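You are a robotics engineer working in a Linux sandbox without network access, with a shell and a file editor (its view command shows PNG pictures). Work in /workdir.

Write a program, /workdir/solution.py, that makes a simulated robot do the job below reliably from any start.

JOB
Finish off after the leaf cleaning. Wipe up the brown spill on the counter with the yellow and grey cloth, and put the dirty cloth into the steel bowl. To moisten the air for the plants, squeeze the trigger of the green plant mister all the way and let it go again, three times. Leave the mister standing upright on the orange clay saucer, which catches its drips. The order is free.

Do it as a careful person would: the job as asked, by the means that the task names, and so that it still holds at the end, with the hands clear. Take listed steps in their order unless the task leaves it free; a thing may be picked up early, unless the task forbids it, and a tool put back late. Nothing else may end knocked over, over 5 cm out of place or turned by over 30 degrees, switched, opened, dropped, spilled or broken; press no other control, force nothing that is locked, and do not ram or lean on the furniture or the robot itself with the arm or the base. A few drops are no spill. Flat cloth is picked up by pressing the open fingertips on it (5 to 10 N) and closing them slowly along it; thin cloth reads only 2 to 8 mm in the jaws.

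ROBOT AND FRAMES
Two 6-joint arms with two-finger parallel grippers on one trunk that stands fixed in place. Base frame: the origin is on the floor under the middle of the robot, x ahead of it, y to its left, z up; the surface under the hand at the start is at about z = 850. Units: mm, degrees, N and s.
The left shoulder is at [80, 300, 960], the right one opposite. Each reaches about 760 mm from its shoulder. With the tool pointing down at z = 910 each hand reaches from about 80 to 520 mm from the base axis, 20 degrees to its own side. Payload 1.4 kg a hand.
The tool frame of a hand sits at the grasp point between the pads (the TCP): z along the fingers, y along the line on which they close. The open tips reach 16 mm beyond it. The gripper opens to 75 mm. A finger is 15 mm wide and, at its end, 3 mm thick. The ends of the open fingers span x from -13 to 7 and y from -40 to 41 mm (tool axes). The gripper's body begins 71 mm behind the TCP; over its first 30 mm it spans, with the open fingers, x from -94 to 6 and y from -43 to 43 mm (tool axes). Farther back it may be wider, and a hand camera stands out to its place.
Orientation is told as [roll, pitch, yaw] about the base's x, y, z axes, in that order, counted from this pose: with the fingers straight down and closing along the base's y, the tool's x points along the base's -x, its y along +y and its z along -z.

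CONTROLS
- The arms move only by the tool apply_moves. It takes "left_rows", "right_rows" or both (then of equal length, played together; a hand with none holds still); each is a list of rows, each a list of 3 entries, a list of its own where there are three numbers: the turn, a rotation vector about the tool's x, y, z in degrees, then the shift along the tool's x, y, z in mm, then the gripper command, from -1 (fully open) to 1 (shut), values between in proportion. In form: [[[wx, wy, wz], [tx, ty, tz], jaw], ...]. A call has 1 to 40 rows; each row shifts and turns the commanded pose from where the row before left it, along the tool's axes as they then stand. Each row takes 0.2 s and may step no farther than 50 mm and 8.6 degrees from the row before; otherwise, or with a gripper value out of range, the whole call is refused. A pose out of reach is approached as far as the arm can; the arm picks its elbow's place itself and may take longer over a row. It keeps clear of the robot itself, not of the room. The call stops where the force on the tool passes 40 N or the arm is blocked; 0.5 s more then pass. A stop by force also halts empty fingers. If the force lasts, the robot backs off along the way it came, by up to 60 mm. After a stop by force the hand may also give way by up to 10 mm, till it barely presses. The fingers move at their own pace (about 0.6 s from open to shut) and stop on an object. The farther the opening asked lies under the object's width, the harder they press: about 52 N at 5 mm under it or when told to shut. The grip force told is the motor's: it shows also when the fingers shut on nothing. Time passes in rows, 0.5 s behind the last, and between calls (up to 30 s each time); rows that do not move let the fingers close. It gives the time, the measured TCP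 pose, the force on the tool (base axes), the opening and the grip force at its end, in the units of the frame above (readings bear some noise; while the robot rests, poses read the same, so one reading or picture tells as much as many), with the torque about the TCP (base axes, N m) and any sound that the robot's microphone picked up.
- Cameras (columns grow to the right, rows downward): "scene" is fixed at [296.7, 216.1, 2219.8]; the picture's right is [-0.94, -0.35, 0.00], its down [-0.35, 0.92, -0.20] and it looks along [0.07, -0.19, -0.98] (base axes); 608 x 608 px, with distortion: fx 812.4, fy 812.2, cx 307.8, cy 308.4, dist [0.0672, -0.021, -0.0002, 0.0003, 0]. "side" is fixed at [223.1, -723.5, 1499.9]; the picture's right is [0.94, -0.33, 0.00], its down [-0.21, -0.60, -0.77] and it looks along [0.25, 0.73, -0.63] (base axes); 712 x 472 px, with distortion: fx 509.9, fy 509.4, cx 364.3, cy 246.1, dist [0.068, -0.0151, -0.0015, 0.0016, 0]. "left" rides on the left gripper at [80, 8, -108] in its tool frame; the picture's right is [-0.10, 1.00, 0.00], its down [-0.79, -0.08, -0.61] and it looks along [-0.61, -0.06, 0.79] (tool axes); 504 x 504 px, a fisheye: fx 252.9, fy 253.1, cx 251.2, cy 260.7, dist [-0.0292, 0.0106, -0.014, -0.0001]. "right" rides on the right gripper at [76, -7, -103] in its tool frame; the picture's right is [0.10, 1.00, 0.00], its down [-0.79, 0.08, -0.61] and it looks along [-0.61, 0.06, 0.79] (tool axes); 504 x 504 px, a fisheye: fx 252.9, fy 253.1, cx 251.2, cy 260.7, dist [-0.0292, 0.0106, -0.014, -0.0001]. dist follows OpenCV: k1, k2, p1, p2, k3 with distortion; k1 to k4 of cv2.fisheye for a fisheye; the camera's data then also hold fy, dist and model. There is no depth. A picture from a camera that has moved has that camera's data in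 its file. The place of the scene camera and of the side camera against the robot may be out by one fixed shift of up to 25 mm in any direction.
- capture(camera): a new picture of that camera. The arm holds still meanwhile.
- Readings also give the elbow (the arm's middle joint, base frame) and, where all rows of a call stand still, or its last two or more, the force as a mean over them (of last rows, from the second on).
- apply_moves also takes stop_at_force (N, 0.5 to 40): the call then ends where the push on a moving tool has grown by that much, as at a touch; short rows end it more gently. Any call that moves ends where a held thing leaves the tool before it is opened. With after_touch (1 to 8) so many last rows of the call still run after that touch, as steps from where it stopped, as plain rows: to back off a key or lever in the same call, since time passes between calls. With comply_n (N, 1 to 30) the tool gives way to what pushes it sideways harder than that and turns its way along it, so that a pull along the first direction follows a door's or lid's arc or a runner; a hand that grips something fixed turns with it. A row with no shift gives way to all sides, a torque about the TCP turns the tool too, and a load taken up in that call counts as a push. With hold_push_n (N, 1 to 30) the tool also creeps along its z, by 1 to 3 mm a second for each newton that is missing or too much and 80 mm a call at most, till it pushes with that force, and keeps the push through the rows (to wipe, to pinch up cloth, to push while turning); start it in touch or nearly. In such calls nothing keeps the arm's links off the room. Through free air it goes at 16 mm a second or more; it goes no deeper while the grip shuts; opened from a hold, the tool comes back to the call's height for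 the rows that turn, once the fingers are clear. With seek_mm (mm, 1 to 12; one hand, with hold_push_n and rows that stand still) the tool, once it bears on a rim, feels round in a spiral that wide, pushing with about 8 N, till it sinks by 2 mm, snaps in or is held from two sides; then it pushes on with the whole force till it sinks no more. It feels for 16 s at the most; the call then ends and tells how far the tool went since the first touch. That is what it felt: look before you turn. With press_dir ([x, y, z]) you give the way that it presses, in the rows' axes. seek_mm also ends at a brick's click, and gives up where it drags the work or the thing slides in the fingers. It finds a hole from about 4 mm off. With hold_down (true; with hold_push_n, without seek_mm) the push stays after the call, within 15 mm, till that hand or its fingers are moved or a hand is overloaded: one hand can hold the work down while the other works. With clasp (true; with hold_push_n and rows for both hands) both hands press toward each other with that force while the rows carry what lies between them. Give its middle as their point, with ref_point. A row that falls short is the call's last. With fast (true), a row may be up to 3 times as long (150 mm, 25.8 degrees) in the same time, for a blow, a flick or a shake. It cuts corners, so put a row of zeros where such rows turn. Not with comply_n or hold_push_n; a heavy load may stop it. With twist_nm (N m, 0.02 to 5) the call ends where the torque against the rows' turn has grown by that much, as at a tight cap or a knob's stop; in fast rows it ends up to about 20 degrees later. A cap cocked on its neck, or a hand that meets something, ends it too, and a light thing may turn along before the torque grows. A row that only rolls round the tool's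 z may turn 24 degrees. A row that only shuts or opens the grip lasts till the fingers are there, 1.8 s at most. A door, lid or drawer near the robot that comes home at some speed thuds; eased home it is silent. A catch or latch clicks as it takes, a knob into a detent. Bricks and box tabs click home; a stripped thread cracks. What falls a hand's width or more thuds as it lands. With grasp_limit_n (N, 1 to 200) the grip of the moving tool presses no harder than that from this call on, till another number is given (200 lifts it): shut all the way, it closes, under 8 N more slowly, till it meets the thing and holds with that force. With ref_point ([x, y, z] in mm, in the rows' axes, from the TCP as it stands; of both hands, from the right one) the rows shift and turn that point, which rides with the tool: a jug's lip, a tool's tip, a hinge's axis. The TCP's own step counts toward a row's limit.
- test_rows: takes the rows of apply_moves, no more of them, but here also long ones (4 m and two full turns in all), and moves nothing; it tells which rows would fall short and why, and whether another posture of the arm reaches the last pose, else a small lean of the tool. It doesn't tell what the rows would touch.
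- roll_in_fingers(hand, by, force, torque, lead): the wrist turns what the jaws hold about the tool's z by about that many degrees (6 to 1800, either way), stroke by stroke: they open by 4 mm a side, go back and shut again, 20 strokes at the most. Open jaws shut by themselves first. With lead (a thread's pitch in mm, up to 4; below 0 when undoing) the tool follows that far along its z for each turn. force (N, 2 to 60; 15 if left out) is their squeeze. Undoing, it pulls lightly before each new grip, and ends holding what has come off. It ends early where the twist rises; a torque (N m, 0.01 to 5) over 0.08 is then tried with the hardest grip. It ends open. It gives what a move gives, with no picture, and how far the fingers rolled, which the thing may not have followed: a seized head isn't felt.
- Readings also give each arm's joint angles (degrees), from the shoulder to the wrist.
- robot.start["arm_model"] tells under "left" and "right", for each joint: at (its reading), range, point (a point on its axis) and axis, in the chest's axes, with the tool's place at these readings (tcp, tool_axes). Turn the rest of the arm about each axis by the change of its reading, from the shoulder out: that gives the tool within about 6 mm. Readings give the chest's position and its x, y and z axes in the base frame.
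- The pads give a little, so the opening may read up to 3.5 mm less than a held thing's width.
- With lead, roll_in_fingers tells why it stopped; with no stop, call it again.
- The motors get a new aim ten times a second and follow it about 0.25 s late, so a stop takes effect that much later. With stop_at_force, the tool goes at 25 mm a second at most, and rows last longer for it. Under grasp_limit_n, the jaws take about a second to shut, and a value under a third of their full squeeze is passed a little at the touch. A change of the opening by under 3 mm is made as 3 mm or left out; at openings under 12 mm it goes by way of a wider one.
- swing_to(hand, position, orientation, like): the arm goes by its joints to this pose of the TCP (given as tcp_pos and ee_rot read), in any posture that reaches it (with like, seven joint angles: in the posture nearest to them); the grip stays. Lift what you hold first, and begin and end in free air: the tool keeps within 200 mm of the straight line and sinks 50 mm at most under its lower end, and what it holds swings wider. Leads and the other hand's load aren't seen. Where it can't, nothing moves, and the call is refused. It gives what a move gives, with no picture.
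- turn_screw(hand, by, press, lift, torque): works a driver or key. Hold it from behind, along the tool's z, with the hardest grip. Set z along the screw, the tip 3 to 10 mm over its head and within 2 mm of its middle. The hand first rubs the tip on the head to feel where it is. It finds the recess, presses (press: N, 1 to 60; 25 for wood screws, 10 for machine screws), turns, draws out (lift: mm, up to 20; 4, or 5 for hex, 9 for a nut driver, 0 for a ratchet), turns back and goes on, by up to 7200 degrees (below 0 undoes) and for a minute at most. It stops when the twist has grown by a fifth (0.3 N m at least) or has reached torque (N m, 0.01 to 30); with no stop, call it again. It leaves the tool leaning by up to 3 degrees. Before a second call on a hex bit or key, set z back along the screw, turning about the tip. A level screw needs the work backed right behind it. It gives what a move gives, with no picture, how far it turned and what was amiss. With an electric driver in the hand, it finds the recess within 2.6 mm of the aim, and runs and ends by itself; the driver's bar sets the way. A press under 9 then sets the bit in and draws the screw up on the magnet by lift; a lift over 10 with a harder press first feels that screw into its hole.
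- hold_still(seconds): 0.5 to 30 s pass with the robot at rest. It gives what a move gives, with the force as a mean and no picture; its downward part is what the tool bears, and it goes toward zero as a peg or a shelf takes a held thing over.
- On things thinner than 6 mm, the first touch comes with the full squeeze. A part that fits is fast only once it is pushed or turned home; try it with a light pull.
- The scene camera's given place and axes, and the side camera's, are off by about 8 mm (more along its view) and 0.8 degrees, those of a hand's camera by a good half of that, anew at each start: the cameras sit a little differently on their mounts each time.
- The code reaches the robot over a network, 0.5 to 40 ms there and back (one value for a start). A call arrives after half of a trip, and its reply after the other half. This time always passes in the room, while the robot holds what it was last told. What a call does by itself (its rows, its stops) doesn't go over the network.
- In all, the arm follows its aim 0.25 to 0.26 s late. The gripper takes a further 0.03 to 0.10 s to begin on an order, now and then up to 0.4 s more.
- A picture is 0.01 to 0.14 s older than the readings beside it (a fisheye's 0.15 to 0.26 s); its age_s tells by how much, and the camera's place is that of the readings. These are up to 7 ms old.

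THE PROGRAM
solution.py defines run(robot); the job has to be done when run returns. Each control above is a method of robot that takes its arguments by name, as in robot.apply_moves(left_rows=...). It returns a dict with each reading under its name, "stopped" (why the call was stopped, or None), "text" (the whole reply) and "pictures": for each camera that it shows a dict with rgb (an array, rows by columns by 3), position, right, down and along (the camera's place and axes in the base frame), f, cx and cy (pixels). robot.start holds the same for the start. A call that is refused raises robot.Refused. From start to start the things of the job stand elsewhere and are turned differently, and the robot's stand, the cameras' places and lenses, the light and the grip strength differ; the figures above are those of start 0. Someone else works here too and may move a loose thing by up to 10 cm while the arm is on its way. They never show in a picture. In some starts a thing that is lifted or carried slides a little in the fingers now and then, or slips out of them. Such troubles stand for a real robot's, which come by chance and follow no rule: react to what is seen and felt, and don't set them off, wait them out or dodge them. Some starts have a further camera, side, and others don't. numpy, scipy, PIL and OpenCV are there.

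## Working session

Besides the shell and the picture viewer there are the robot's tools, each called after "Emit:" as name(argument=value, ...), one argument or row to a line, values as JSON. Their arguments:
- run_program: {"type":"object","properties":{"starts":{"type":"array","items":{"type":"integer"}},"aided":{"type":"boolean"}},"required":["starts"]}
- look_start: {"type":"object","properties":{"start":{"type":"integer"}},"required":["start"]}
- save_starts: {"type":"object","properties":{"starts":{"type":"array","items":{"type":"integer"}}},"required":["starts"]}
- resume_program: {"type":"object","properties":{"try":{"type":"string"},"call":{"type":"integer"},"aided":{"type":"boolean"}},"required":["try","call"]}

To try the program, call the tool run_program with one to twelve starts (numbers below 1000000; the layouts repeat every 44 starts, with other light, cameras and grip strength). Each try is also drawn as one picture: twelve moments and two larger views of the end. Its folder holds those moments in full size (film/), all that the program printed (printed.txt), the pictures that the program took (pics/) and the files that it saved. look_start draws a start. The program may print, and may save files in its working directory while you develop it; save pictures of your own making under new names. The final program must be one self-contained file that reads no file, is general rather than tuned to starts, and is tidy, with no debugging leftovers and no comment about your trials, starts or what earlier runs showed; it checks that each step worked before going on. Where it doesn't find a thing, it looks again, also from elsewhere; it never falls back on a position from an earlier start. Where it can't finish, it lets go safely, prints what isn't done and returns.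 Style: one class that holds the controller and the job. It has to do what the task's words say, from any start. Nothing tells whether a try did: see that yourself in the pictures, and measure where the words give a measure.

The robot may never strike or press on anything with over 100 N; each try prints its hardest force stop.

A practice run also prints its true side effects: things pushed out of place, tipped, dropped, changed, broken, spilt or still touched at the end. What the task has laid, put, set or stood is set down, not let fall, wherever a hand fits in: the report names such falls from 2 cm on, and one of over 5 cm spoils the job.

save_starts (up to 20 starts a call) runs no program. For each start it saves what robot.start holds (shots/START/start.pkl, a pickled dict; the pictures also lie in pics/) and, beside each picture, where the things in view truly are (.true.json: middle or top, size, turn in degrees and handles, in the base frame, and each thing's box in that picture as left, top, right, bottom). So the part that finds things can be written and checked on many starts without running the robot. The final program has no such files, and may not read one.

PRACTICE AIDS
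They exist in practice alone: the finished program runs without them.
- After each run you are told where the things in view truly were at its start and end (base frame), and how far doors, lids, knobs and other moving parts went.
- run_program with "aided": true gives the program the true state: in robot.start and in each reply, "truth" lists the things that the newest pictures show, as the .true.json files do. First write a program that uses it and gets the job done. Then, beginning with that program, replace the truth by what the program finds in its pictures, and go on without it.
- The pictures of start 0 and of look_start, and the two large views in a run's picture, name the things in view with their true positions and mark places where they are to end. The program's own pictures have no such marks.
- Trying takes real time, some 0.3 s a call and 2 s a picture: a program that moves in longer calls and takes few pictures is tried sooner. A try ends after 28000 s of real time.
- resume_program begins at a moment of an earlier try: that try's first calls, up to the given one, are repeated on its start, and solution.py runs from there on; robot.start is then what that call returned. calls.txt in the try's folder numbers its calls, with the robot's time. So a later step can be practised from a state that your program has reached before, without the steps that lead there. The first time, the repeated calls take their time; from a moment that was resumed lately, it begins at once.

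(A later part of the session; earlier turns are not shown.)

```bash
cd /workdir && cat src/40_find.py src/50_arm.py
```

```text
    # ----------------------------------------------------------- finding things

    def plan_view(self, pic, image, height, unseen=0.0):
        """The image laid out on the plan, as if all in it were at this height over the counter."""
        pixels = self.project(pic, np.dstack([PLAN, np.full(PLAN.shape[:2], COUNTER + height)])).astype(np.float32)
        view = cv2.remap(image.astype(np.float32), pixels[..., 0], pixels[..., 1], cv2.INTER_LINEAR)
        view[~self.in_view(pic, pixels)] = unseen
        return view

    def balanced(self, pic):
        """The picture's colours, scaled so that the bare counter has 1 in each."""
        if 'balanced' not in pic:
            rgb = cv2.GaussianBlur(pic['rgb'].astype(np.float32), (0, 0), 0.7)
            middle = (abs(PLAN[..., 0] - 600) < 230) & (abs(PLAN[..., 1]) < 300)
            colours = self.plan_view(pic, rgb, 0)[middle]
            light = colours.min(1)
            pale = colours[(light >= 0.6 * np.percentile(light, 90)) & (light >= 0.6 * colours.max(1))]
            pic['balanced'] = rgb / np.maximum(np.median(pale, 0) if len(pale) else rgb.mean((0, 1)), 1)
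        return pic['balanced']

    @staticmethod
    def greenness(rgb):
        rgb = rgb.astype(np.float32)
        return rgb[..., 1] - 0.9 * rgb[..., 0] - 0.25 * rgb[..., 2]

    @staticmethod
    def blobs(mask, least_area):
        """The connected patches of a plan mask with at least that many square mm, largest first."""
        labels, count = ndimage.label(mask)
        areas = np.bincount(labels.ravel(), minlength=count + 1)[1:] * PLAN_STEP ** 2
        return [labels == 1 + i for i in np.argsort(-areas) if areas[i] >= least_area]

    def find_round(self, pic, image, height, radius, inner, outer):
        """Middle and contrast of the circle where the image is highest just inside against just outside."""
        reach = int((radius + outer[1]) / PLAN_STEP) + 1
        beyond = np.hypot(*np.mgrid[-reach:reach + 1, -reach:reach + 1]) * PLAN_STEP - radius
        inside, outside = (((beyond >= low) & (beyond <= high)).astype(np.float32) for low, high in (inner, outer))
        score = cv2.filter2D(self.plan_view(pic, image, height), -1, inside / inside.sum() - outside / outside.sum(),
                             borderType=cv2.BORDER_REPLICATE)
        score[PLAN[..., 0] < 300] = 0
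        peak = np.unravel_index(np.argmax(score), score.shape)
        top = (score > 0.93 * score[peak]) & (np.linalg.norm(PLAN - PLAN[peak], axis=-1) < 15)
        return np.r_[PLAN[top].mean(0), COUNTER] if top.any() else None, score[peak]

    def find_saucer(self, pic):
        red, green, _ = np.moveaxis(self.balanced(pic), -1, 0)
        orange = np.clip(((red - green) / (red + green + 0.1) - 0.08) / 0.12, 0, 1)
        middle, contrast = self.find_round(pic, orange, SAUCER_HEIGHT, SAUCER_RADIUS, (-12, -1), (1, 12))
        return middle if contrast > 0.35 else None

    def find_bowl(self, pic):
        dark = np.clip((0.8 - self.balanced(pic).max(-1)) / 0.3, 0, 1)
        middle, contrast = self.find_round(pic, dark, BOWL_HEIGHT, BOWL_RADIUS, (-18, -7), (-4, 8))
        return middle if contrast > 0.3 else None

    def match_model(self, pic, layers, pose, ways, reach):
        """Slide a model along two ways, up to reach pixels, to where the picture speaks most for it.

        layers: from back to front, pairs of evidence (an image from -1 to 1, or None) and convex parts.
        Returns the evidence summed under the model, its mean, and the pose.
        """
        origin, axes = pose
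        outlines = [[self.project(pic, part @ axes.T + origin) for part in parts] for _, parts in layers]
        corners = np.vstack(sum(outlines, []))
        low = np.floor(corners.min(0))
        size = np.minimum(np.ceil(corners.max(0) - low).astype(int) + 1, 900)
        canvas = np.zeros(size[::-1], np.uint8)
        for number, group in enumerate(outlines, 1):
            for outline in group:
                hull = cv2.convexHull(((outline - low) * 16).astype(np.int32))
                cv2.fillConvexPoly(canvas, hull, number, shift=4)
        score, area = 0, 1
        for number, (evidence, _) in enumerate(layers, 1):
            if evidence is not None:
                window = cv2.warpAffine(evidence, np.c_[np.eye(2), reach - low], tuple(size + 2 * reach))
                score = score + cv2.matchTemplate(window, (canvas == number).astype(np.float32), cv2.TM_CCORR)
                area += (canvas == number).sum()
        _, total, _, place = cv2.minMaxLoc(score)
        middle = origin + 120 * axes[:, 2]
        rates = (self.project(pic, middle + ways) - self.project(pic, middle)).T
        return total, total / area, (origin + np.linalg.solve(rates, np.subtract(place, reach)) @ ways, axes)

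    def match_mister(self, pic, pose, reach, head_only=False):
        """Match the mister, or just its head and nozzle, in a picture from above."""
        if 'green' not in pic:
            pic['green'] = np.clip((self.greenness(self.balanced(pic)) - 0.02) / 0.12, -1, 1)
            blue = self.balanced(pic)[..., 2]
            around = cv2.medianBlur((100 * np.where(blue < 0.7, 0.95, np.minimum(blue, 2))).astype(np.uint8), 61) / 100
            pic['white'] = np.clip((blue / around - 1.1) / 0.1, -1, 1).astype(np.float32)
        body, label, head = self.mister_parts()
        top = self.prism([(43, 219), (39, 223), (-26, 221), (-31, 217)], 11)
        layers = [(pic['green'], body[:1]), (None, label), (pic['green'], body[1:-1]),
                  (pic['green'], body[-1:]), (None, head), (pic['white'], [top])]
        return self.match_model(pic, layers[3:] if head_only else layers, pose, np.eye(3)[:2], reach)

    def find_mister(self, pic):
        """Pose of the upright mister in a picture from above, or None."""
        green = self.plan_view(pic, self.greenness(self.balanced(pic)), 100) > 0.1
        matches = [self.match_mister(pic, (np.r_[PLAN[blob].mean(0), COUNTER], self.turn(yaw * UP)), 25)
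                   for blob in self.blobs(green, 600)[:3] for yaw in range(0, 360, 12)]
        if not matches:
            return None
        foot, axes = max(matches, key=lambda match: match[0])[2]
        _, share, pose = max((self.match_mister(pic, (foot, self.turn(yaw * UP) @ axes), 5)
                              for yaw in range(-10, 11, 2)), key=lambda match: match[0])
        self.dbg = share
        return pose if share > 0.5 else None

    def find_cloth(self, pic):
        """Plan points of the cloth's yellow face, or None."""
        red, green, blue = np.moveaxis(self.balanced(pic), -1, 0)
        yellow = (np.minimum(red, green) - blue > 0.15 * green + 0.05) & (green > 0.95 * red) & (red > 0.7 * green)
        patches = self.blobs(self.plan_view(pic, yellow, 10) > 0.5, 2500)
        return PLAN[patches[0]] if patches else None

    def brownness(self, pic):
        """On the plan, how much browner than the bare counter each place is; not a number where it is hidden."""
        red, green, blue = np.moveaxis(self.plan_view(pic, self.balanced(pic), 0), -1, 0)
        warmth = (red - blue) / (red + blue + 0.05)
        redness = (red - green) / (red + green + 0.05)
        plain = (green > 0.4) & (redness > 0.1 * warmth - 0.03) & (redness < 0.5 * warmth + 0.03)
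        plain &= (warmth > -0.08) & (warmth < 0.27)
        return np.where(plain, warmth, np.nan)

    def find_spill(self, pic):
        """Plan mask of the spill with the drops round it, or None."""
        brown = ndimage.binary_opening(self.brownness(pic) > 0.06) & (PLAN[..., 0] > 300)
        patches = self.blobs(ndimage.binary_opening(brown, iterations=3), 900)
        return brown & ndimage.binary_dilation(patches[0], iterations=10) if patches else None

    # ------------------------------------------------------------ the arm's shape

    def joints(self, hand, pose):
        """A point on each joint's axis and the axes for one tool pose or many, and about how many mm are to spare."""
        position, axes = pose
        ahead = axes[..., 2]
        wrist = position - axes @ WRIST_TO_TCP
        outward = self.unit((wrist - self.base[hand]) * LEVEL)
        side = np.cross(UP, outward)
        link = self.unit(ahead - side * self.dot(ahead, side))
        shoulder, bend = self.base[hand] + SHOULDER_OFFSET * outward, wrist - WRIST_LINK * link
        line = self.unit(bend - shoulder)
        span = self.dot(bend - shoulder, line)
        part = (UPPER_ARM ** 2 - FOREARM ** 2 + span ** 2) / (2 * span)
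        elbow = shoulder + part * line + np.sqrt(np.maximum(UPPER_ARM ** 2 - part ** 2, 0)) * np.cross(line, side)
        forearm = self.unit(bend - elbow)
        nod = np.degrees(np.arctan2(self.dot(np.cross(forearm, link), side), self.dot(forearm, link))) - 13.8
        sway = np.degrees(np.arcsin(np.clip(self.dot(ahead, side), -1, 1)))
        roll = np.degrees(np.arctan2(self.dot(axes[..., 0], side), self.dot(axes[..., 1], side)))
        slack = UPPER_ARM + FOREARM - span
        spare = np.min([slack, 3 * slack - 11, self.dot(bend - shoulder, outward) - 20, span - 150,
                        2 * (88 - abs(nod)), 2 * (80 - abs(sway)), 2 * (115 - abs(roll))], axis=0)
        return (np.array(np.broadcast_arrays(self.base[hand], shoulder, elbow, bend, wrist, wrist)),
                np.array(np.broadcast_arrays(UP, side, side, side, np.cross(link, side), ahead)), spare[..., 0])

    def jacobian(self, hand, pose):
        """The tool's shift (mm) and turn (radians) for a radian of each joint."""
        points, axes, _ = self.joints(hand, pose)
        return np.hstack([np.cross(axes, pose[0] - points), axes]).T

    def joint_way(self, hand, start, goal):
        """How far each joint turns between two poses near each other."""
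        twist = np.r_[goal[0] - start[0], np.radians(self.turn_vector(goal[1] @ start[1].T))]
        weights = np.array([1, 1, 1, 200, 200, 200])
        jacobian = self.jacobian(hand, goal) * weights[:, None]
        return np.linalg.solve(jacobian.T @ jacobian + 400 * np.eye(6), jacobian.T @ (twist * weights))

    @staticmethod
    def from_post(points, foot, radius, height):
        """Distances from an upright cylinder."""
        beside = np.linalg.norm((points - foot)[..., :2], axis=-1) - radius
        beyond = points[..., 2] - foot[2] - height
        return np.hypot(np.maximum(beside, 0), np.maximum(beyond, 0)) + np.minimum(np.maximum(beside, beyond), 0)

    def from_bowl(self, points):
        """Distances from the bowl's wall."""
        radius, height = np.linalg.norm((points - self.bowl)[..., :2], axis=-1), points[..., 2] - COUNTER - BOWL_HEIGHT
        return np.where(height > 0, np.hypot(radius - BOWL_RADIUS, height),
                        abs(np.hypot(radius, 0.95 * height) - BOWL_RADIUS))

    def from_mister(self, points):
        """Distances from the mister's bottle and from the box round its head and trigger."""
        foot, axes = self.mister
        beyond = abs((points - foot) @ axes - [8, 0, 180]) - [50, 15, 45]
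        head = np.linalg.norm(np.maximum(beyond, 0), axis=-1) + np.minimum(beyond.max(-1), 0)
        return np.minimum(head, self.from_post(points, foot, BOTTLE_RADIUS, 130))

    def stretch(self, start, end, shares):
        """Positions and axes at these shares of the straight way between two poses."""
        return (start[0] + np.outer(shares, end[0] - start[0]),
                self.turn(np.outer(shares, self.turn_vector(end[1] @ start[1].T))) @ start[1])

    def between(self, poses, step, turn=7.0):
        """Poses along the straight lines through the given ones, without the first."""
        filled = []
        for start, end in zip(poses, poses[1:]):
            angle = np.linalg.norm(self.turn_vector(end[1] @ start[1].T))
            count = int(np.ceil(max(1, np.linalg.norm(end[0] - start[0]) / step, angle / turn)))
            filled += zip(*self.stretch(start, end, np.arange(1, count + 1) / count))
        return filled

    def trace(self, poses):
        """Positions and axes close together along a path."""
        pieces = [self.stretch(start, end, np.linspace(0, 1, 13)) for start, end in zip(poses, poses[1:] or poses)]
        return tuple(np.concatenate(part) for part in zip(*pieces))

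    def room(self, hand, path, with_mister=True):
        """At each pose of a traced path, how far the arm keeps from the counter, from the things and from its limits."""
        positions, axes = path
        joints, _, spare = self.joints(hand, path)
        shares = np.linspace(0, 1, 9)[1:, None, None]
        points = np.concatenate([*(a + shares * (b - a) for a, b in zip(joints[1:4], joints[2:5])),
                                 positions + np.einsum('pij,bj->bpi', axes, HAND_BALLS[:, :3])])
        over_counter = (points[..., 0] > 250) & (np.linalg.norm(points - positions, axis=-1) > 75)
        gaps = [np.where(over_counter, points[..., 2] - COUNTER, 500)]
        if self.bowl is not None:
            gaps.append(self.from_bowl(points))
        if self.saucer is not None:
            gaps.append(self.from_post(points, self.saucer, SAUCER_RADIUS, SAUCER_HEIGHT))
        if self.mister is not None and with_mister:
            gaps.append(self.from_mister(points))
        gaps = np.min(gaps, axis=0) - np.r_[ARM_RADII, HAND_BALLS[:, 3]][:, None]
        return np.minimum(gaps.min(0), 10 + 2 * spare)

    def ease(self, hand, poses, with_mister=True, enough=30):
        """The least room along a path, in mm up to enough."""
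        return min(enough, self.room(hand, self.trace(poses), with_mister).min())

    @staticmethod
    def tightness(room):
        """A smooth cost that grows wherever the room gets less than about 30 mm."""
        return 6 * np.log(np.exp(-5.0) + np.exp(-room / 6).mean())

    # ------------------------------------------------------------------- moving

    def pose(self, hand):
        return self.readings[hand + '_tcp_pos'] + self.offset[hand], self.attitude(*self.readings[hand + '_ee_rot'])

    def resync(self, hand):
        """Take it that the hand is told to be where it has come to rest."""
        self.trim[hand] = np.zeros(6)
        self.load[hand] = max(self.load[hand], 0.0)
        self.command[hand] = self.aim(hand, self.pose(hand))

    def play(self, hand, commands, openings=None, **options):
        """Send the hand through these commanded poses, a row each; returns the last reply."""
        openings = [self.opening[hand]] * len(commands) if openings is None else openings
        rows = [[self.turn_vector(axes.T @ next_axes).tolist(), (axes.T @ (next_position - position)).tolist(),
                 float(np.clip(1 - 2 * opening / FULL_OPENING, -1, 1))]
                for (position, axes), (next_position, next_axes), opening
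                in zip([self.command[hand], *commands], commands, openings)]
        self.command[hand], self.opening[hand] = commands[-1], openings[-1]
        for first in range(0, len(rows), 40):
            reply = self.robot.apply_moves(**{hand + '_rows': rows[first:first + 40]}, **options)
            self.readings.update(reply)
            if reply['stopped'] or 'out of reach' in reply['text']:
                self.resync(hand)
                break
        return reply

    def aim(self, hand, pose, sliding=np.zeros(6)):
        """The command that brings the soft arm to a pose, against its load and its joints' friction."""
        points, axes, _ = self.joints(hand, pose)
        angles = self.trim[hand] + self.load[hand] * SOFTNESS * self.jacobian(hand, pose)[2] + STICKING * sliding
        position, tool = pose
        for point, axis, angle in zip(points[::-1], axes[::-1], angles[::-1]):
            spin = self.turn(np.degrees(angle) * axis)
            position, tool = point + spin @ (position - point), spin @ tool
        return position, tool

    def reachable(self, hand, pose):
        """The pose, drawn in as far as it takes to keep the elbow a little bent."""
        points, _, _ = self.joints(hand, pose)
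        span = points[3] - points[1]
        return pose[0] - max(0, np.linalg.norm(span) - LONGEST_SPAN) * self.unit(span), pose[1]

    def move(self, hand, *poses, step=40, **options):
        """Take the hand along straight lines through the poses."""
        path = [self.pose(hand), *(self.reachable(hand, pose) for pose in self.between([self.pose(hand), *poses], 60, 20))]
        sliding = np.clip(self.joint_way(hand, path[-2], path[-1]) / np.radians(0.15), -1, 1)
        commands = [self.command[hand], *(self.aim(hand, pose) for pose in path[1:-1]), self.aim(hand, path[-1], sliding)]
        return self.play(hand, self.between(commands, step), **options)

    def settle(self, hand, pose, within=1.5, tries=4, step=40):
        """Move to a pose and correct what is left; tells whether the hand is there."""
        pose = self.reachable(hand, pose)
        for _ in range(tries):
            if self.move(hand, pose, step=step)['stopped']:
                return False
            if np.linalg.norm(self.pose(hand)[0] - pose[0]) < within:
                return True
            rest = self.joint_way(hand, self.pose(hand), pose)
            self.trim[hand] += 0.7 * rest / max(1, abs(rest).max() / 0.025)
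        return False

    def set_opening(self, hand, opening, rows=1, rest=0, **options):
        openings = [*np.linspace(self.opening[hand], opening, rows + 1)[1:], *[opening] * rest]
        return self.play(hand, [self.command[hand]] * len(openings), openings, **options)

    def tool_pose(self, position, tilt, yaw):
        """The tool leaning by tilt from straight down, its fingers pointing toward yaw."""
        return np.array(position, float), self.attitude(0, -tilt, yaw)

    @staticmethod
    def yaw_of(axes):
        return np.degrees(np.arctan2(-axes[0, 1], axes[1, 1]))

    @staticmethod
    def tilt_of(axes):
        return np.degrees(np.arccos(np.clip(-axes[2, 2], -1, 1)))

    def bearing(self, hand, place):
        return np.degrees(np.arctan2(*(place[:2] - self.base[hand][:2])[::-1]))

    def parking(self, hand):
        yaw = 15 if hand == LEFT else -40
        place = self.base[hand] + self.turn(yaw * UP) @ [260, 0, 0]
        return self.tool_pose([*place[:2], COUNTER + 230], 50, yaw)

    def travel(self, hand, goal):
        """Take the empty hand to a pose, by a way that keeps clear of things."""
        def above(pose, height, back):
            yaw, tilt = self.yaw_of(pose[1]), self.tilt_of(pose[1])
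            place = pose[0] - self.turn(yaw * UP) @ [back, 0, 0]
            return self.tool_pose([*place[:2], max(place[2], COUNTER + height)], np.clip(tilt, 0.7 * height - 85, 70), yaw)

        start = self.pose(hand)
        ways = [[goal]] + [[above(start, height, leave), above(goal, height, arrive), goal]
                           for height, leave, arrive in itertools.product((150, 210, 270), (0, 60), (0, 60))]
        ways += [[above(goal, height, arrive), goal] for height in (150, 210, 270) for arrive in (0, 60)]

        def cost(way):
            length = sum(np.linalg.norm(b[0] - a[0]) for a, b in zip([start, *way], way))
            return self.tightness(self.room(hand, self.trace([start, *way]))) + 0.005 * length

        way = min(ways, key=cost)
        if self.ease(hand, [start, *way]) < min(5, self.ease(hand, [start]), self.ease(hand, [goal])) - 8:
            raise Unfinished(f'the {hand} hand has no clear way')
        self.trim[hand][:] = 0
        if self.move(hand, *way)['stopped']:
            raise Unfinished(f'the {hand} hand met something on its way')

    def park(self, hand):
        position, axes = self.pose(hand)
        if np.linalg.norm(position - self.parking(hand)[0]) > 25:
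            if position[2] < COUNTER + 100:
                raised = self.tool_pose([*position[:2], COUNTER + 150], max(self.tilt_of(axes), 12), self.yaw_of(axes))
                self.move(hand, raised, step=25)
            self.travel(hand, self.parking(hand))

    def shift_frame(self, hand, shift):
        """Learn that the hand is that far from where it was thought; the other one is taken to be alike till it is known."""
        self.placed.add(hand)
        for each in HANDS:
            if each == hand or each not in self.placed:
                self.offset[each] = self.offset[each] + shift
                self.base[each] = self.base[each] + shift
                self.command[each] = (self.command[each][0] + shift, self.command[each][1])

    @staticmethod
    def other(hand):
        return RIGHT if hand == LEFT else LEFT

    # ------------------------------------------------------------------ looking

    def look(self, camera):
        if camera in HANDS:
            # A hand's picture is older than its readings, so the arm has to be at rest for a while.
            self.readings.update(self.robot.hold_still(seconds=0.5))
        pic = dict(self.robot.capture(camera=camera)['pictures'][camera])
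        pic['position'] = np.array(pic['position'], float)
        if camera in HANDS:
            pic['position'] += self.offset[camera]
            self.correct_mount(camera, pic)
        return pic

    def views(self):
        """Pictures of the counter, from ever more places."""
        yield self.look('scene')
        for hand in HANDS:
            self.park(hand)
        yield self.look('scene')
        if 'side' in self.robot.start['pictures']:
            yield self.look('side')
        for hand, yaw in ((LEFT, -30), (RIGHT, 30)):
            self.travel(hand, self.tool_pose(self.base[hand] + self.turn(yaw * UP) @ [330, 0, 220], 50, yaw))
            pic = self.look(hand)
            self.park(hand)
            yield pic

    def refresh(self, pic, *names):
        """Update those of these things that the picture shows; returns the others."""
        missing = []
        for name in names:
            found = getattr(self, 'find_' + name)(pic)
            if found is None:
                missing.append(name)
            else:
                setattr(self, name, found)
        return missing

    def survey(self, *names):
        """Find these things anew."""
        for pic in self.views():
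            names = self.refresh(pic, *names)
            if not names:
                return
        raise Unfinished('could not find the ' + ' and the '.join(names))

    def correct_mount(self, hand, pic):
        """Place a hand's camera by the open fingers that it sees."""
        position, axes = self.pose(hand)
        camera_axes = np.array([pic['right'], pic['down'], pic['along']]).T
        if self.mount_share[hand] < 0.95 and self.readings[hand + '_opening'] > FULL_OPENING - 1.5:
            fingers, block = self.finger_parts(FULL_OPENING)
            layers = [(-pic['rgb'].mean(2), fingers), (None, block)]
            (origin, seen), share, _ = self.fit_model(pic, layers, (position, axes), [4, 4, 4, 0.4, 0.4, 0.4], [12, 6, 3, 2])
            if share > max(0.6, self.mount_share[hand]):
                self.mount[hand] = (seen.T @ (pic['position'] - origin), seen.T @ camera_axes)
                self.mount_share[hand] = share
        if hand in self.mount:
            pic['position'] = position + axes @ self.mount[hand][0]
            pic['right'], pic['down'], pic['along'] = (axes @ self.mount[hand][1]).T
```

```bash
cd /workdir && cat src/60_mister.py
```

```text
    # --------------------------------------------------------------- the mister

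    def search_mister(self, pic, green):
        """Roughly where a hand's camera shows the mister, some way from its last known place."""
        body, label, _ = self.mister_parts()
        evidence = np.clip(green / np.percentile(pic['rgb'][..., 1], 80) / 0.06 - 1.3, -1, 1).astype(np.float32)
        foot, axes = self.mister
        ahead = self.unit((foot - pic['position']) * LEVEL)
        ways = np.array([np.cross(UP, ahead), UP])
        for reach, depths in ((70, (-40, -20, 0, 20, 40)), (12, (-10, 0, 10))):
            foot = max((self.match_model(pic, [(None, label), (evidence, body)], (foot + depth * ahead, axes), ways, reach)
                        for depth in depths), key=lambda match: match[0])[2][0]
        return foot

    def sight_mister(self, hand):
        """The mister's pose as the hand's camera shows it near its last known place, or None."""
        pic = self.look(hand)
        green = self.greenness(pic['rgb'])
        body, label, head = self.mister_parts()
        position, axes = self.pose(hand)
        hidden = [part @ axes.T + position for part in sum(self.finger_parts(self.readings[hand + '_opening']), [])]
        middle = np.array([0, 0, 150.0])
        layers = [(green, [part - middle for part in body]), (None, [part - middle for part in label + head])]
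        feet = [self.mister[0], *(self.mister[0] + 12 * np.vstack([axes.T, -axes.T]))]
        if np.linalg.norm(self.collar(self.mister) - position) > 80:
            feet.insert(0, self.search_mister(pic, green))
        fits = []
        for foot in feet:
            fits.append(self.fit_model(pic, layers, (foot + self.mister[1] @ middle, self.mister[1]),
                                       [15, 15, 15, 5, 5, 3], [16, 10, 6, 3, 2], hidden))
            if fits[-1][1] > 0.85:
                break
        (origin, axes), share, strength = max(fits, key=lambda fit: fit[1])
        self.dbg = (pic, share, strength, (origin - axes @ middle, axes), hidden)
        return (origin - axes @ middle, axes) if share > 0.6 and axes[2, 2] > 0.95 else None

    def grip_on(self, mister, yaw, place, back=0.0):
        """Tool pose for a grip from the side at this yaw against the mister, or that far before it."""
        foot, axes = mister
        forward, height, rise = place
        tool = axes @ self.attitude(0, -90 - rise, yaw)
        return foot + axes @ ([forward, 0, height] - self.turn(yaw * UP) @ [back, 0, 0]) - tool @ EDGE_POINT, tool

    def grip_room(self, hand, mister, yaw, place):
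        return self.ease(hand, [self.grip_on(mister, yaw, place, back) for back in (STAND_OFF, 0)], with_mister=False)

    def choose_grip(self, hand, mister, place):
        """The merit and the yaw against the mister of this hand's best grip."""
        return max((self.grip_room(hand, mister, side + skew, place) - 0.7 * abs(skew), side + skew)
                   for side in (-90, 90) for skew in (-12, -6, 0, 6, 12))

    @staticmethod
    def collar(mister):
        return mister[0] + 160 * mister[1][:, 2]

    def adopt(self, hand, seen):
        """Set the hand's frame by the mister, which it sees where it is known to stand."""
        shift = self.collar(self.mister) - self.collar(seen)
        self.shift_frame(hand, shift)
        self.mister = seen[0] + shift, seen[1]

    def approach_mister(self, hand, yaw, place, opening):
        """Bring the fingers to just before the mister; tells whether it was found there."""
        self.opening[hand] = FULL_OPENING
        self.least_room = min(self.grip_room(hand, self.mister, yaw, place) - 6, 14)
        self.travel(hand, self.grip_on(self.mister, yaw, place, STAND_OFF))
        before = self.mister
        self.refresh(self.look('scene'), 'mister', 'bowl', 'saucer')
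        if np.linalg.norm(self.collar(self.mister) - self.collar(before)) > 15:
            return False
        self.mister = before
        seen = self.sight_mister(hand)
        if seen is None or np.linalg.norm(self.collar(seen) - self.collar(self.mister)) > 70:
            return False
        self.adopt(hand, seen)
        self.opening[hand] = opening
        for back in (62, 32):
            if self.grip_room(hand, self.mister, yaw, place) < self.least_room:
                return False
            self.settle(hand, self.grip_on(self.mister, yaw, place, back), within=2.5, tries=3, step=20)
            seen = self.sight_mister(hand)
            if seen is None or np.linalg.norm(self.collar(seen) - self.collar(self.mister)) > 18:
                return False
            self.adopt(hand, seen)
        return True

    def enclose_mister(self, hand, yaw, place):
        """Set the fingers on both sides of the collar, their sloping upper edge at the height of the trigger's knee."""
        for attempt in range(6):
            position = self.pose(hand)[0]
            goal = self.grip_on(self.mister, yaw, place)
            sink, aside, deeper = (position - goal[0]) @ goal[1]
            if abs(aside) < 3.5 and abs(sink) < 5 and abs(deeper) < 6 and abs(0.83 * deeper - sink) < 2.5 + 0.3 * attempt:
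                return True
            if self.grip_room(hand, self.mister, yaw, place) < self.least_room - 6:
                return False
            if deeper < -15:
                self.settle(hand, self.grip_on(self.mister, yaw, place, 12), within=2, tries=3, step=10)
            self.settle(hand, goal, within=1.5, tries=2, step=8)
            seen = self.sight_mister(hand)
            if seen is None:
                return False
            self.adopt(hand, seen)
        return False

    def withdraw(self, hand):
        """Draw the fingers back from the mister."""
        position, axes = self.pose(hand)
        self.move(hand, *self.way_out((position, axes)), step=15)

    def way_out(self, pose):
        position, axes = pose
        ahead = self.unit(axes[:, 2] * LEVEL)
        return [(position - back * ahead + rise * UP, axes) for back, rise in ((12, 0), (42, 22), (52, 85))]

    def squeeze(self, hand):
        """Pull the trigger and let it go; tells whether it went all the way."""
        position, axes = self.command[hand]
        # The hand follows the trigger, so that the bottle stays where it stands.
        commands = [(position - 7 * share * self.mister[1][:, 0], axes) for share in np.linspace(0, 1, 5)]
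        openings = np.linspace(FULL_OPENING, 30, 5)
        shut, back = [1, 2, 3, 4, 4, 4, 4, 4], [3, 2, 1, 0, 0, 0, 0]
        reply = self.play(hand, [commands[i] for i in shut], openings[shut])
        note('   squeezed', reply[hand + '_opening'], reply[hand + '_gripper_force'])
        self.play(hand, [commands[i] for i in back], openings[back])
        return 'click' in reply['text'] or (44 < reply[hand + '_opening'] < 53 and reply[hand + '_gripper_force'] > 15)

    def mist(self):
        for _ in range(7):
            self.survey('mister', 'bowl', 'saucer')
            (merit, yaw), hand = max(((self.choose_grip(each, self.mister, TRIGGER_GRIP), each) for each in (LEFT, RIGHT)),
                                     key=lambda choice: choice[0][0] + 15 * (choice[1] == LEFT))
            if merit < 0:
                raise Unfinished('the trigger is out of reach')
            self.park(self.other(hand))
            if not self.approach_mister(hand, yaw, TRIGGER_GRIP, FULL_OPENING):
                self.back_away(hand)
                continue
            while self.squeezes < SQUEEZES and self.enclose_mister(hand, yaw, TRIGGER_GRIP) and self.squeeze(hand):
                self.squeezes += 1
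                seen = self.sight_mister(hand)
                if seen is None:
                    break
                self.mister = seen
            self.withdraw(hand)
            if self.squeezes == SQUEEZES:
                return
        raise Unfinished(f'the trigger was squeezed only {self.squeezes} times')

    def back_away(self, hand):
        if np.linalg.norm(self.pose(hand)[0] - self.collar(self.mister)) < 90:
            self.withdraw(hand)

    def held_at(self, hold, foot, yaw, lean=0):
        """Tool pose that has the held mister with its foot there; hold is its pose in the tool frame."""
        tool = self.attitude(0, -90, yaw)
        tipped = self.turn(-lean * tool[:, 1])
        tool = tipped @ self.turn(np.degrees(np.cross(tool @ hold[1][:, 2], self.vertical))) @ tool
        return foot + 160 * tipped[:, 2] + 33 * np.sin(np.radians(lean)) * UP - tool @ self.collar(hold), tool

    def planned_hold(self, yaw, place):
        position, axes = self.grip_on((np.zeros(3), np.eye(3)), yaw, place)
        return -position @ axes, axes.T

    def stance_pose(self, hand, hold, spot, stance, height=0.0):
        """Tool pose with the mister on or over a spot; a stance is a yaw, how far short of the spot, and a lean."""
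        yaw, short, lean = stance
        return self.held_at(hold, spot - short * self.unit((spot - self.base[hand]) * LEVEL) + height * UP, yaw, lean)

    def stance_merit(self, hand, hold, spot, stance):
        over, down = (self.stance_pose(hand, hold, spot, stance, height) for height in (CARRY_HEIGHT - SAUCER_FLOOR, 0))
        room = self.ease(hand, [over, down, *self.way_out(down)], with_mister=False, enough=27)
        return room - 0.4 * stance[1] - 0.7 * stance[2] - 0.03 * abs(stance[0])

    def stances(self, hand, hold, spot):
        """Merits and stances with which the held mister can be stood on a spot and let go, best first."""
        choices = [max((self.stance_merit(hand, hold, spot, (yaw, *stretch)), (yaw, *stretch))
                       for yaw in yaws for stretch in STRETCHES)
                   for yaws in self.bearing(hand, spot) + np.arange(-70, 71, 10).reshape(5, 3)]
        return [choice for choice in sorted(choices, reverse=True) if choice[0] >= max(choices)[0] - 12]

    def carry_way(self, hand, hold, spot, stances):
        """The best way to over this spot, no higher than the bowl makes it: its least room, its stance and its poses."""
        start = self.pose(hand)
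        first = np.r_[(start[0] + start[1] @ self.collar(hold))[:2], 0, self.yaw_of(start[1]), 0]
        scale = np.array([20, 20, 20, 10, 5])

        def poses(values, end):
            return [*(self.held_at(hold, [x, y, COUNTER + height], yaw, lean)
                      for x, y, height, yaw, lean in values.reshape(3, 5) * scale), end]

        def room(way):
            path = self.trace([start, *way])
            bottle = path[0] + path[1] @ (hold[0] + 100 * hold[1][:, 2])
            passing = self.from_post(bottle, self.bowl, BOWL_RADIUS, 200) - BOTTLE_RADIUS
            return np.minimum(passing, self.room(hand, path, with_mister=False)), path[0]

        def cost(values, end):
            gaps, positions = room(poses(values, end))
            _, _, heights, yaws, leans = (values.reshape(3, 5) * scale).T
            return (self.tightness(gaps) + 0.02 * np.linalg.norm(np.diff(positions, axis=0), axis=1).sum()
                    + 0.03 * heights.sum() + 0.1 * leans.sum() + 0.002 * (np.diff(np.r_[first[3], yaws]) ** 2).sum())

        bounds = np.array([(300, 900), (-500, 300), (CARRY_HEIGHT, 120), (-90, 90), (0, 14)]) / scale[:, None]
        ways = []
        for (merit, stance), height in itertools.product(stances[:3], (CARRY_HEIGHT, 110)):
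            end = self.stance_pose(hand, hold, spot, stance, COUNTER + CARRY_HEIGHT - spot[2])
            guess = first + np.outer([0.1, 0.5, 0.9], np.r_[spot[:2], 0, stance[0], stance[2]] - first)
            guess[:, 2] = height
            best = optimize.minimize(cost, (guess / scale).ravel(), (end,), 'L-BFGS-B', bounds=np.tile(bounds, (3, 1)),
                                     options={'maxiter': 15, 'eps': 0.02})
            way = poses(best.x, end)
            ways.append((merit - best.fun, room(way)[0].min(), stance, way))
        return max(ways, key=lambda way: way[0])[1:]

    def gripping(self, hand):
        return 17 < self.readings[hand + '_opening'] < 34

    def check_hold(self, hand):
        """Look how the mister sits in the fingers now; tells whether it was seen."""
        position, axes = self.pose(hand)
        if self.hold is not None:
            self.mister = position + axes @ self.hold[0], axes @ self.hold[1]
        seen = self.sight_mister(hand)
        if seen is not None:
            position, axes = self.pose(hand)
            self.mister, self.hold = seen, (axes.T @ (seen[0] - position), axes.T @ seen[1])
        return seen is not None

    def bear(self, hand, weight, pose, step=12):
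        self.load[hand] = weight
        return self.move(hand, pose, step=step)

    def lift_mister(self, hand):
        """Shut the fingers on the collar and take the weight; tells whether the mister is held."""
        self.set_opening(hand, 0, rows=5, rest=3)
        if not (self.gripping(hand) and self.check_hold(hand)):
            return False
        position, axes = self.pose(hand)
        self.vertical = self.mister[1][:, 2]
        self.bear(hand, MISTER_WEIGHT, (position, axes))
        self.settle(hand, (position + CARRY_HEIGHT * UP, axes), within=3, tries=3, step=12)
        return self.gripping(hand)

    def stand_mister(self, hand, goal):
        """Lower the mister till something bears it; tells whether that was at the height it should be."""
        self.settle(hand, (goal[0] + 8 * UP, goal[1]), within=3, tries=2, step=8)
        self.trim[hand][:] = 0
        self.bear(hand, 0.0, goal, step=7)
        note('   too high by', self.pose(hand)[0] - goal[0])
        return self.pose(hand)[0][2] < goal[0][2] + 13

    def let_go_mister(self, hand):
        """Open the fingers, lower them till the head no longer rests on them, and draw them back."""
        self.trim[hand][:] = 0
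        self.bear(hand, 0.0, self.pose(hand), step=8)
        self.set_opening(hand, self.readings[hand + '_opening'] - 5)
        self.set_opening(hand, COLLAR_OPENING, rows=4, rest=2)
        for _ in range(6):
            if not self.check_hold(hand):
                break
            too_high = (EDGE_POINT - self.hold[0]) @ self.hold[1][:, 2] - COLLAR_GRIPS[0][1]
            if too_high < 4:
                break
            position, axes = self.pose(hand)
            self.settle(hand, (position - (too_high + 2) * UP, axes), within=3, tries=2, step=8)
        self.hold = None
        self.withdraw(hand)

    def carry_mister(self, hand, staging, least_merit):
        """Carry the held mister to the saucer, or to a staging spot and its stance, and stand it there.

        Where the way has less merit than that, as after a slide in the fingers, it is stood aside for a new grip.
        """
        stance = None
        for _ in range(9):
            self.check_hold(hand)
            if not self.gripping(hand):
                return
            pic = self.look('scene')
            self.refresh(pic, 'saucer', 'bowl')
            self.place_by_head(hand, pic)
            spot = self.saucer + SAUCER_FLOOR * UP if staging is None else staging[0]
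            stances = self.stances(hand, self.hold, spot) if staging is None else [(30, staging[1])]
            note('   stances', [(round(m), np.round(s)) for m, s in stances], least_merit)
            if stances[0][0] < least_merit:
                break
            distance = np.inf
            if stance and (staging or self.stance_merit(hand, self.hold, spot, stance) > stances[0][0] - 7):
                over = self.stance_pose(hand, self.hold, spot, stance, COUNTER + CARRY_HEIGHT - spot[2])
                distance = np.linalg.norm((self.reachable(hand, over)[0] - self.pose(hand)[0])[:2])
            if distance > 30:
                room, stance, way = self.carry_way(hand, self.hold, spot, stances)
                if room < min(least_merit, 0):
                    break
                self.move(hand, *way, step=20)
                continue
            if distance < 6:
                if self.stand_mister(hand, self.stance_pose(hand, self.hold, spot, stance)):
                    return
                self.load[hand] = MISTER_WEIGHT
            self.settle(hand, over, within=3, tries=3, step=12)
        if self.gripping(hand):
            self.stand_aside(hand)

    def stand_aside(self, hand):
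        """Stand the held mister on the counter where it is, or just before the saucer."""
        position, axes = self.pose(hand)
        foot, yaw = (position + axes @ self.collar(self.hold)) * LEVEL + COUNTER * UP, self.yaw_of(axes)
        if np.linalg.norm(foot - self.saucer) < SAUCER_RADIUS + 50:
            feet = [self.saucer + self.turn(angle * UP) @ [SAUCER_RADIUS + 50, 0, 0] for angle in range(0, 360, 30)]
            foot = max(feet, key=lambda spot: min(self.ease(hand, [self.held_at(self.hold, spot, yaw)], with_mister=False),
                                                  np.linalg.norm(spot - self.bowl) - BOWL_RADIUS - 40))
            self.bear(hand, MISTER_WEIGHT, self.held_at(self.hold, foot + CARRY_HEIGHT * UP, yaw))
        self.stand_mister(hand, self.held_at(self.hold, foot, yaw))

    def place_by_head(self, hand, pic):
        """Set the hand's frame by the held mister's head, where this picture from above shows it."""
        axes = self.turn(np.degrees(np.cross(self.vertical, UP))) @ self.mister[1]
        foot = self.collar(self.mister) - 160 * axes[:, 2]
        _, share, pose = self.match_mister(pic, (foot, axes), 14, head_only=True)
        note('   head', '%.2f' % share, pose[0] - foot)
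        if share > 0.5:
            self.shift_frame(hand, pose[0] - foot)
            self.mister = self.mister[0] + pose[0] - foot, self.mister[1]

    def staging_place(self, hand, hold, place):
        """A spot and a stance where this hand can stand the mister so that the other one can take this grip on it."""
        choices = []
        for x, y, yaw in itertools.product(range(590, 750, 30), range(-120, 130, 30), range(-30, 31, 15)):
            foot = np.array([x, y, COUNTER])
            gaps = [np.linalg.norm(foot - self.saucer) - SAUCER_RADIUS, np.linalg.norm(foot - self.bowl) - BOWL_RADIUS]
            if self.cloth is not None:
                gaps.append(np.linalg.norm(self.cloth - foot[:2], axis=1).min() - 25)
            if self.spill is not None:
                gaps.append(np.linalg.norm(PLAN[self.spill] - foot[:2], axis=1).min())
            pose = self.held_at(hold, foot, yaw)
            merit = min(min(gaps) - 40, 2 * self.joints(hand, pose)[2])
            if merit > 10:
                merit = min(merit, self.ease(hand, [pose, *self.way_out(pose)], with_mister=False),
                            self.choose_grip(self.other(hand), (foot, pose[1] @ hold[1]), place)[0])
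                way = np.linalg.norm((foot - self.mister[0])[:2])
                choices.append((merit - 0.02 * way - 0.05 * abs(yaw), foot, (yaw, 0, 0)))
        if not choices:
            raise Unfinished('there is no place to hand the mister over')
        return max(choices, key=lambda choice: choice[0])[1:]

    def on_saucer(self):
        return np.linalg.norm((self.mister[0] - self.saucer)[:2]) < 27

    def plan_placing(self):
        """The next grip on the collar: its hand, yaw and place, its staging if it has one, else its merit at the saucer."""
        spot, self.vertical = self.saucer + SAUCER_FLOOR * UP, UP
        plans = []
        for hand, place in itertools.product(HANDS, COLLAR_GRIPS):
            taking, yaw = self.choose_grip(hand, self.mister, place)
            leaving = self.stances(hand, self.planned_hold(yaw, place), spot)[0][0]
            plans.append((min(taking, leaving + 10), leaving, taking, hand, yaw, place))
        note('   plans', [(round(p[1]), round(p[2])) for p in plans])
        merit, leaving, taking, hand, yaw, place = max(plans)
        best_place = max(plan[1:] for plan in plans if plan[3] == hand)[-1]
        helping, helper_yaw = self.choose_grip(self.other(hand), self.mister, COLLAR_GRIPS[0])
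        if taking < 22 and helping > taking + 5:
            hand, yaw, place = self.other(hand), helper_yaw, COLLAR_GRIPS[0]
            return hand, yaw, place, self.staging_place(hand, self.planned_hold(yaw, place), best_place), 0
        if merit < -12:
            raise Unfinished('the mister or the saucer is out of reach')
        return hand, yaw, place, None, leaving

    def place_mister(self):
        for attempts_left in range(9, -1, -1):
            self.survey('mister', 'bowl', 'saucer')
            if self.on_saucer():
                return
            if not attempts_left:
                raise Unfinished('the mister is not on the saucer')
            self.refresh(self.look('scene'), 'cloth')
            hand, yaw, place, staging, merit = self.plan_placing()
            self.park(self.other(hand))
            if not self.approach_mister(hand, yaw, place, COLLAR_OPENING):
                self.back_away(hand)
                continue
            if self.enclose_mister(hand, yaw, place) and self.lift_mister(hand):
                self.carry_mister(hand, staging, min(merit - 10, 0) if attempts_left > 3 else -22)
            self.let_go_mister(hand)
            self.park(hand)
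```

```bash
cd /workdir && cat src/70_cloth.py src/80_job.py src/90_run.py
```

```text
    # ---------------------------------------------------------------- the cloth

    def cloth_middle(self):
        return np.r_[self.cloth.mean(0), COUNTER]

    def choose_pinch(self, hand, middle, tilts=(10, 20, 30, 35), near=None):
        """Merit, tilt and yaw of the best pinch there: closing along the cloth's length, and at a yaw near that one."""
        short = np.linalg.eigh(np.cov(self.cloth.T))[1][:, 0]
        across = np.degrees(np.arctan2(short[1], short[0]))
        choices = []
        for tilt, yaw in itertools.product(tilts, self.bearing(hand, middle) + np.arange(-90, 91, 10)):
            way = [self.tool_pose(middle + height * UP, tilt, yaw) for height in (CLOTH_HOVER, CLOTH_TOUCH)]
            skew = abs((yaw - across + 90) % 180 - 90)
            cost = 0.1 * skew + 0.1 * tilt + (0 if near is None else 0.1 * abs(yaw - near))
            choices.append((self.ease(hand, way) - cost, tilt, yaw))
        return max(choices)

    def plan_pinch(self, hand, **wishes):
        """Merit, tilt, yaw and place of the best pinch, which is as near to the cloth's middle as the arm allows."""
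        middle = self.cloth_middle()
        plans = [(*self.choose_pinch(hand, middle, **wishes), middle)]
        if plans[0][0] < 15:
            for reach, angle in itertools.product((25, 50), range(0, 360, 45)):
                place = middle + self.turn(angle * UP) @ [reach, 0, 0]
                if (np.linalg.norm(self.cloth - place[:2], axis=1) < 20).sum() * PLAN_STEP ** 2 > 1100:
                    merit, tilt, yaw = self.choose_pinch(hand, place, **wishes)
                    plans.append((merit - 0.15 * reach, tilt, yaw, place))
        return max(plans, key=lambda plan: plan[0])

    def pinch_cloth(self, hand, **wishes):
        """Press the open fingertips on the cloth and shut them; returns the pose there, or None."""
        self.opening[hand] = FULL_OPENING
        for _ in range(4):
            middle = self.cloth_middle()
            merit, tilt, yaw, place = self.plan_pinch(hand, **wishes)
            if merit < -5:
                return None
            self.travel(hand, self.tool_pose(place + CLOTH_HOVER * UP, tilt, yaw))
            self.refresh(self.look('scene'), 'bowl')
            if self.refresh(self.look(hand), 'cloth'):
                return None
            note('   cloth by hand', self.cloth_middle() - middle, len(self.cloth), merit, tilt, yaw)
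            if np.linalg.norm(self.cloth_middle() - middle) < 30:
                break
        _, tilt, yaw, place = self.plan_pinch(hand, tilts=(tilt,), near=yaw)
        position, axes = self.tool_pose(place + CLOTH_TOUCH * UP, tilt, yaw)
        self.settle(hand, (position + 25 * UP, axes), within=4, tries=2, step=20)
        self.bear(hand, -PINCH_FORCE / 2, (position, axes), step=7)
        position[2] = self.pose(hand)[0][2]
        self.bear(hand, -PINCH_FORCE, (position, axes), step=7)
        note('   pressed', self.pose(hand)[0] - position, position, self.readings[hand + '_wrist_force'])
        self.set_opening(hand, 0, rows=12, rest=2)
        note('   pinched', self.readings[hand + '_opening'], self.pose(hand)[0] - position)
        if self.holding_cloth(hand):
            return position, axes
        self.let_go_cloth(hand)
        return None

    def holding_cloth(self, hand):
        return self.readings[hand + '_opening'] > 1.2

    def let_go_cloth(self, hand, rise=CLOTH_HOVER):
        self.trim[hand][:] = 0
        position, axes = self.pose(hand)
        self.bear(hand, 0.0, (position, axes))
        self.set_opening(hand, 50, rows=4, rest=1)
        self.move(hand, (np.r_[position[:2], max(position[2], COUNTER + rise)], axes), step=20)

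    def plan_wipe(self, hand):
        """Tilt, yaw and the far ends of three strokes that take the cloth over the whole spill."""
        points = np.c_[PLAN[self.spill], np.full(self.spill.sum(), COUNTER + CLOTH_TOUCH)]
        middle = (points.min(0) + points.max(0)) / 2
        plans = []
        for tilt, yaw in itertools.product((25, 35), range(-120, -29, 10) if hand == LEFT else range(30, 121, 10)):
            ahead, aside = self.turn(yaw * UP).T[:2]
            far = ((points - middle) @ ahead).max()
            ends, lacking = [], 0
            for lane in (0, -25, 25):
                for short in range(0, 121, 10):
                    end = middle + lane * aside + (far - short) * ahead
                    if self.ease(hand, [self.tool_pose(end, tilt, yaw)]) >= 22:
                        break
                ends.append(end)
                lacking += short / 3
            start = middle - 130 * ahead
            merit = self.ease(hand, [self.tool_pose(start, tilt, yaw)]) - 0.5 * lacking - 0.5 * abs(abs(yaw) - 90)
            plans.append((merit, tilt, yaw, start, ends))
        return max(plans, key=lambda plan: plan[0])

    def drag(self, hand, height, tilt, yaw, *places):
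        """Slide the pinched cloth through these places; tells whether it is still held."""
        self.move(hand, *(self.tool_pose([*place[:2], height], tilt, yaw) for place in places), step=20)
        return self.holding_cloth(hand)

    def spill_left(self, pic):
        """How many square mm of the spill's place look brown, and how many are hidden."""
        brown = self.brownness(pic)
        place = ndimage.binary_dilation(self.spill, iterations=4)
        around = ndimage.binary_dilation(self.spill, iterations=16) & ~place & np.isfinite(brown)
        level = np.median(brown[around]) if around.any() else 0.0
        seen = ndimage.binary_erosion(np.isfinite(brown), iterations=2)
        return ((brown > level + 0.035) & seen & place).sum() * PLAN_STEP ** 2, (self.spill & ~seen).sum() * PLAN_STEP ** 2

    def hand_over_place(self, hand, tilt, yaw):
        """Where this hand can leave the cloth so that the other one reaches it."""
        def merit(place):
            reach = min(self.ease(hand, [self.tool_pose(place + CLOTH_TOUCH * UP, tilt, yaw)]),
                        self.choose_pinch(self.other(hand), place, tilts=(20, 35))[0])
            return reach + 0.1 * min(np.linalg.norm(place - self.bowl), 280) - 0.03 * np.linalg.norm(place - middle)

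        middle = (self.base[LEFT] + self.base[RIGHT]) / 2 * LEVEL + [390, 0, COUNTER]
        return max((middle + [x, y, 0] for x in (-20, 20) for y in range(-90, 121, 30)), key=merit)

    def wipe_strokes(self, hand, pinch):
        """Slide the pinched cloth over the spill, lane by lane; tells whether the spill is gone."""
        height, yaw = pinch[0][2], self.yaw_of(pinch[1])
        self.bear(hand, -WIPE_FORCE, pinch)
        for _ in range(3):
            for lane in range(3):
                self.refresh(self.look('scene'), 'bowl')
                _, tilt, yaw, start, ends = self.plan_wipe(hand)
                if not self.drag(hand, height, tilt, yaw, start, ends[lane], start):
                    return False
            if not self.drag(hand, height, tilt, yaw, start - self.turn(yaw * UP) @ [50, 0, 0]):
                return False
            if self.spill_gone():
                self.drag(hand, height, tilt, yaw, self.hand_over_place(hand, tilt, yaw))
                return True
        return False

    def spill_gone(self):
        brown, hidden = self.spill_left(self.look('scene'))
        return brown < 40 and hidden < 0.25 * self.spill.sum() * PLAN_STEP ** 2

    def wipe(self):
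        if self.spill is None:
            self.survey('spill')
        for _ in range(5):
            self.survey('cloth', 'bowl', 'saucer', 'mister')
            _, tilt, yaw, _, _ = self.plan_wipe(LEFT)
            pinch = self.pinch_cloth(LEFT, tilts=(tilt,), near=yaw)
            wiped = pinch is not None and self.wipe_strokes(LEFT, pinch)
            if pinch is not None:
                self.let_go_cloth(LEFT)
            self.park(LEFT)
            if wiped:
                return
        raise Unfinished('the spill is not wiped up')

    def bowl_way(self, hand):
        """The best way down into the bowl: its merit and its poses."""
        ways = []
        bearing = self.bearing(hand, self.bowl)
        for tilt, shift, low in itertools.product((0, 8, 16, 24, 32), range(-20, 41, 10), (38, 50, 62, 80)):
            place = self.bowl + self.turn(bearing * UP) @ [shift, 0, 0]
            way = [self.tool_pose(self.bowl + CLOTH_CLEAR * UP, 70, bearing), self.tool_pose(place + 200 * UP, 42, bearing),
                   self.tool_pose(place + 130 * UP, max(tilt, 15), bearing), self.tool_pose(place + low * UP, tilt, bearing)]
            ways.append((self.ease(hand, way[-1:], enough=20) - 0.25 * low - 0.05 * abs(shift), way))
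        ways = sorted(ways, key=lambda way: -way[0])[:12]
        return max(((merit + self.ease(hand, way, enough=18), way) for merit, way in ways), key=lambda way: way[0])

    def cloth_in_bowl(self):
        """Whether the cloth shows through the bowl's mouth and nowhere else."""
        eye = np.array(self.robot.start['pictures']['scene']['position'])
        at_rim = self.cloth + (eye[:2] - self.cloth) * (BOWL_HEIGHT - 10) / (eye[2] - COUNTER - 10)
        return np.mean(np.linalg.norm(at_rim - self.bowl[:2], axis=1) < BOWL_RADIUS) > 0.98

    def carry_cloth(self, hand, pinch):
        """Lift the pinched cloth, lower it into the bowl and let it go there."""
        position, axes = pinch
        self.bear(hand, CLOTH_WEIGHT, (position + 40 * UP, axes))
        if not self.holding_cloth(hand):
            return self.let_go_cloth(hand)
        self.move(hand, self.tool_pose([*position[:2], COUNTER + CLOTH_CLEAR], 75, self.yaw_of(axes)), step=25)
        for _ in range(3):
            self.refresh(self.look('scene'), 'bowl')
            way = self.bowl_way(hand)[1]
            if not self.holding_cloth(hand) or np.linalg.norm(way[0][0] - self.pose(hand)[0]) < 20:
                break
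            self.move(hand, way[0], step=25)
        if not self.holding_cloth(hand):
            return self.set_opening(hand, FULL_OPENING)
        self.move(hand, *way[1:], step=20)
        self.let_go_cloth(hand, rise=0)
        self.move(hand, *way[2:0:-1], step=25)

    def pass_cloth(self):
        """Slide the cloth with the left hand to where the right one reaches it."""
        pinch = self.pinch_cloth(LEFT)
        if pinch is not None:
            tilt, yaw = self.tilt_of(pinch[1]), self.yaw_of(pinch[1])
            self.bear(LEFT, -WIPE_FORCE, pinch)
            self.drag(LEFT, pinch[0][2], tilt, yaw, self.hand_over_place(LEFT, tilt, yaw))
            self.let_go_cloth(LEFT)
        self.park(LEFT)

    def stow_cloth(self):
        for _ in range(6):
            self.survey('cloth', 'bowl', 'saucer', 'mister')
            if self.cloth_in_bowl():
                return
            if self.plan_pinch(RIGHT)[0] < 3:
                self.pass_cloth()
                continue
            pinch = self.pinch_cloth(RIGHT)
            if pinch is not None:
                self.carry_cloth(RIGHT, pinch)
            self.park(RIGHT)
        raise Unfinished('the cloth is not in the bowl')

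    # ------------------------------------------------------------------ the job

    def free_hands(self):
        """Put down whatever is held, and take the hands away."""
        for hand in HANDS:
            if self.hold is not None and self.gripping(hand):
                self.stand_aside(hand)
                self.let_go_mister(hand)
            self.load[hand] = 0.0
            self.set_opening(hand, FULL_OPENING, rows=4)
            self.park(hand)

    def attempt(self, step):
        """Do one step; returns what kept it from being done, or None."""
        try:
            step()
        except (Unfinished, self.robot.Refused) as trouble:
            try:
                self.free_hands()
            except (Unfinished, self.robot.Refused):
                pass
            return str(trouble)
        return None

    def finish(self):
        self.refresh(self.look('scene'), 'spill', 'cloth')
        steps = {'misting': self.mist, 'mister on the saucer': self.place_mister,
                 'wiping': self.wipe, 'cloth in the bowl': self.stow_cloth}
        troubles = {name: self.attempt(step) for name, step in steps.items()}
        troubles['mister on the saucer'] = self.attempt(self.place_mister)
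        for name, trouble in troubles.items():
            if trouble:
                print(f'Not done: {name} ({trouble})')


def run(robot):
    LeafCareFinish(robot).finish()
```

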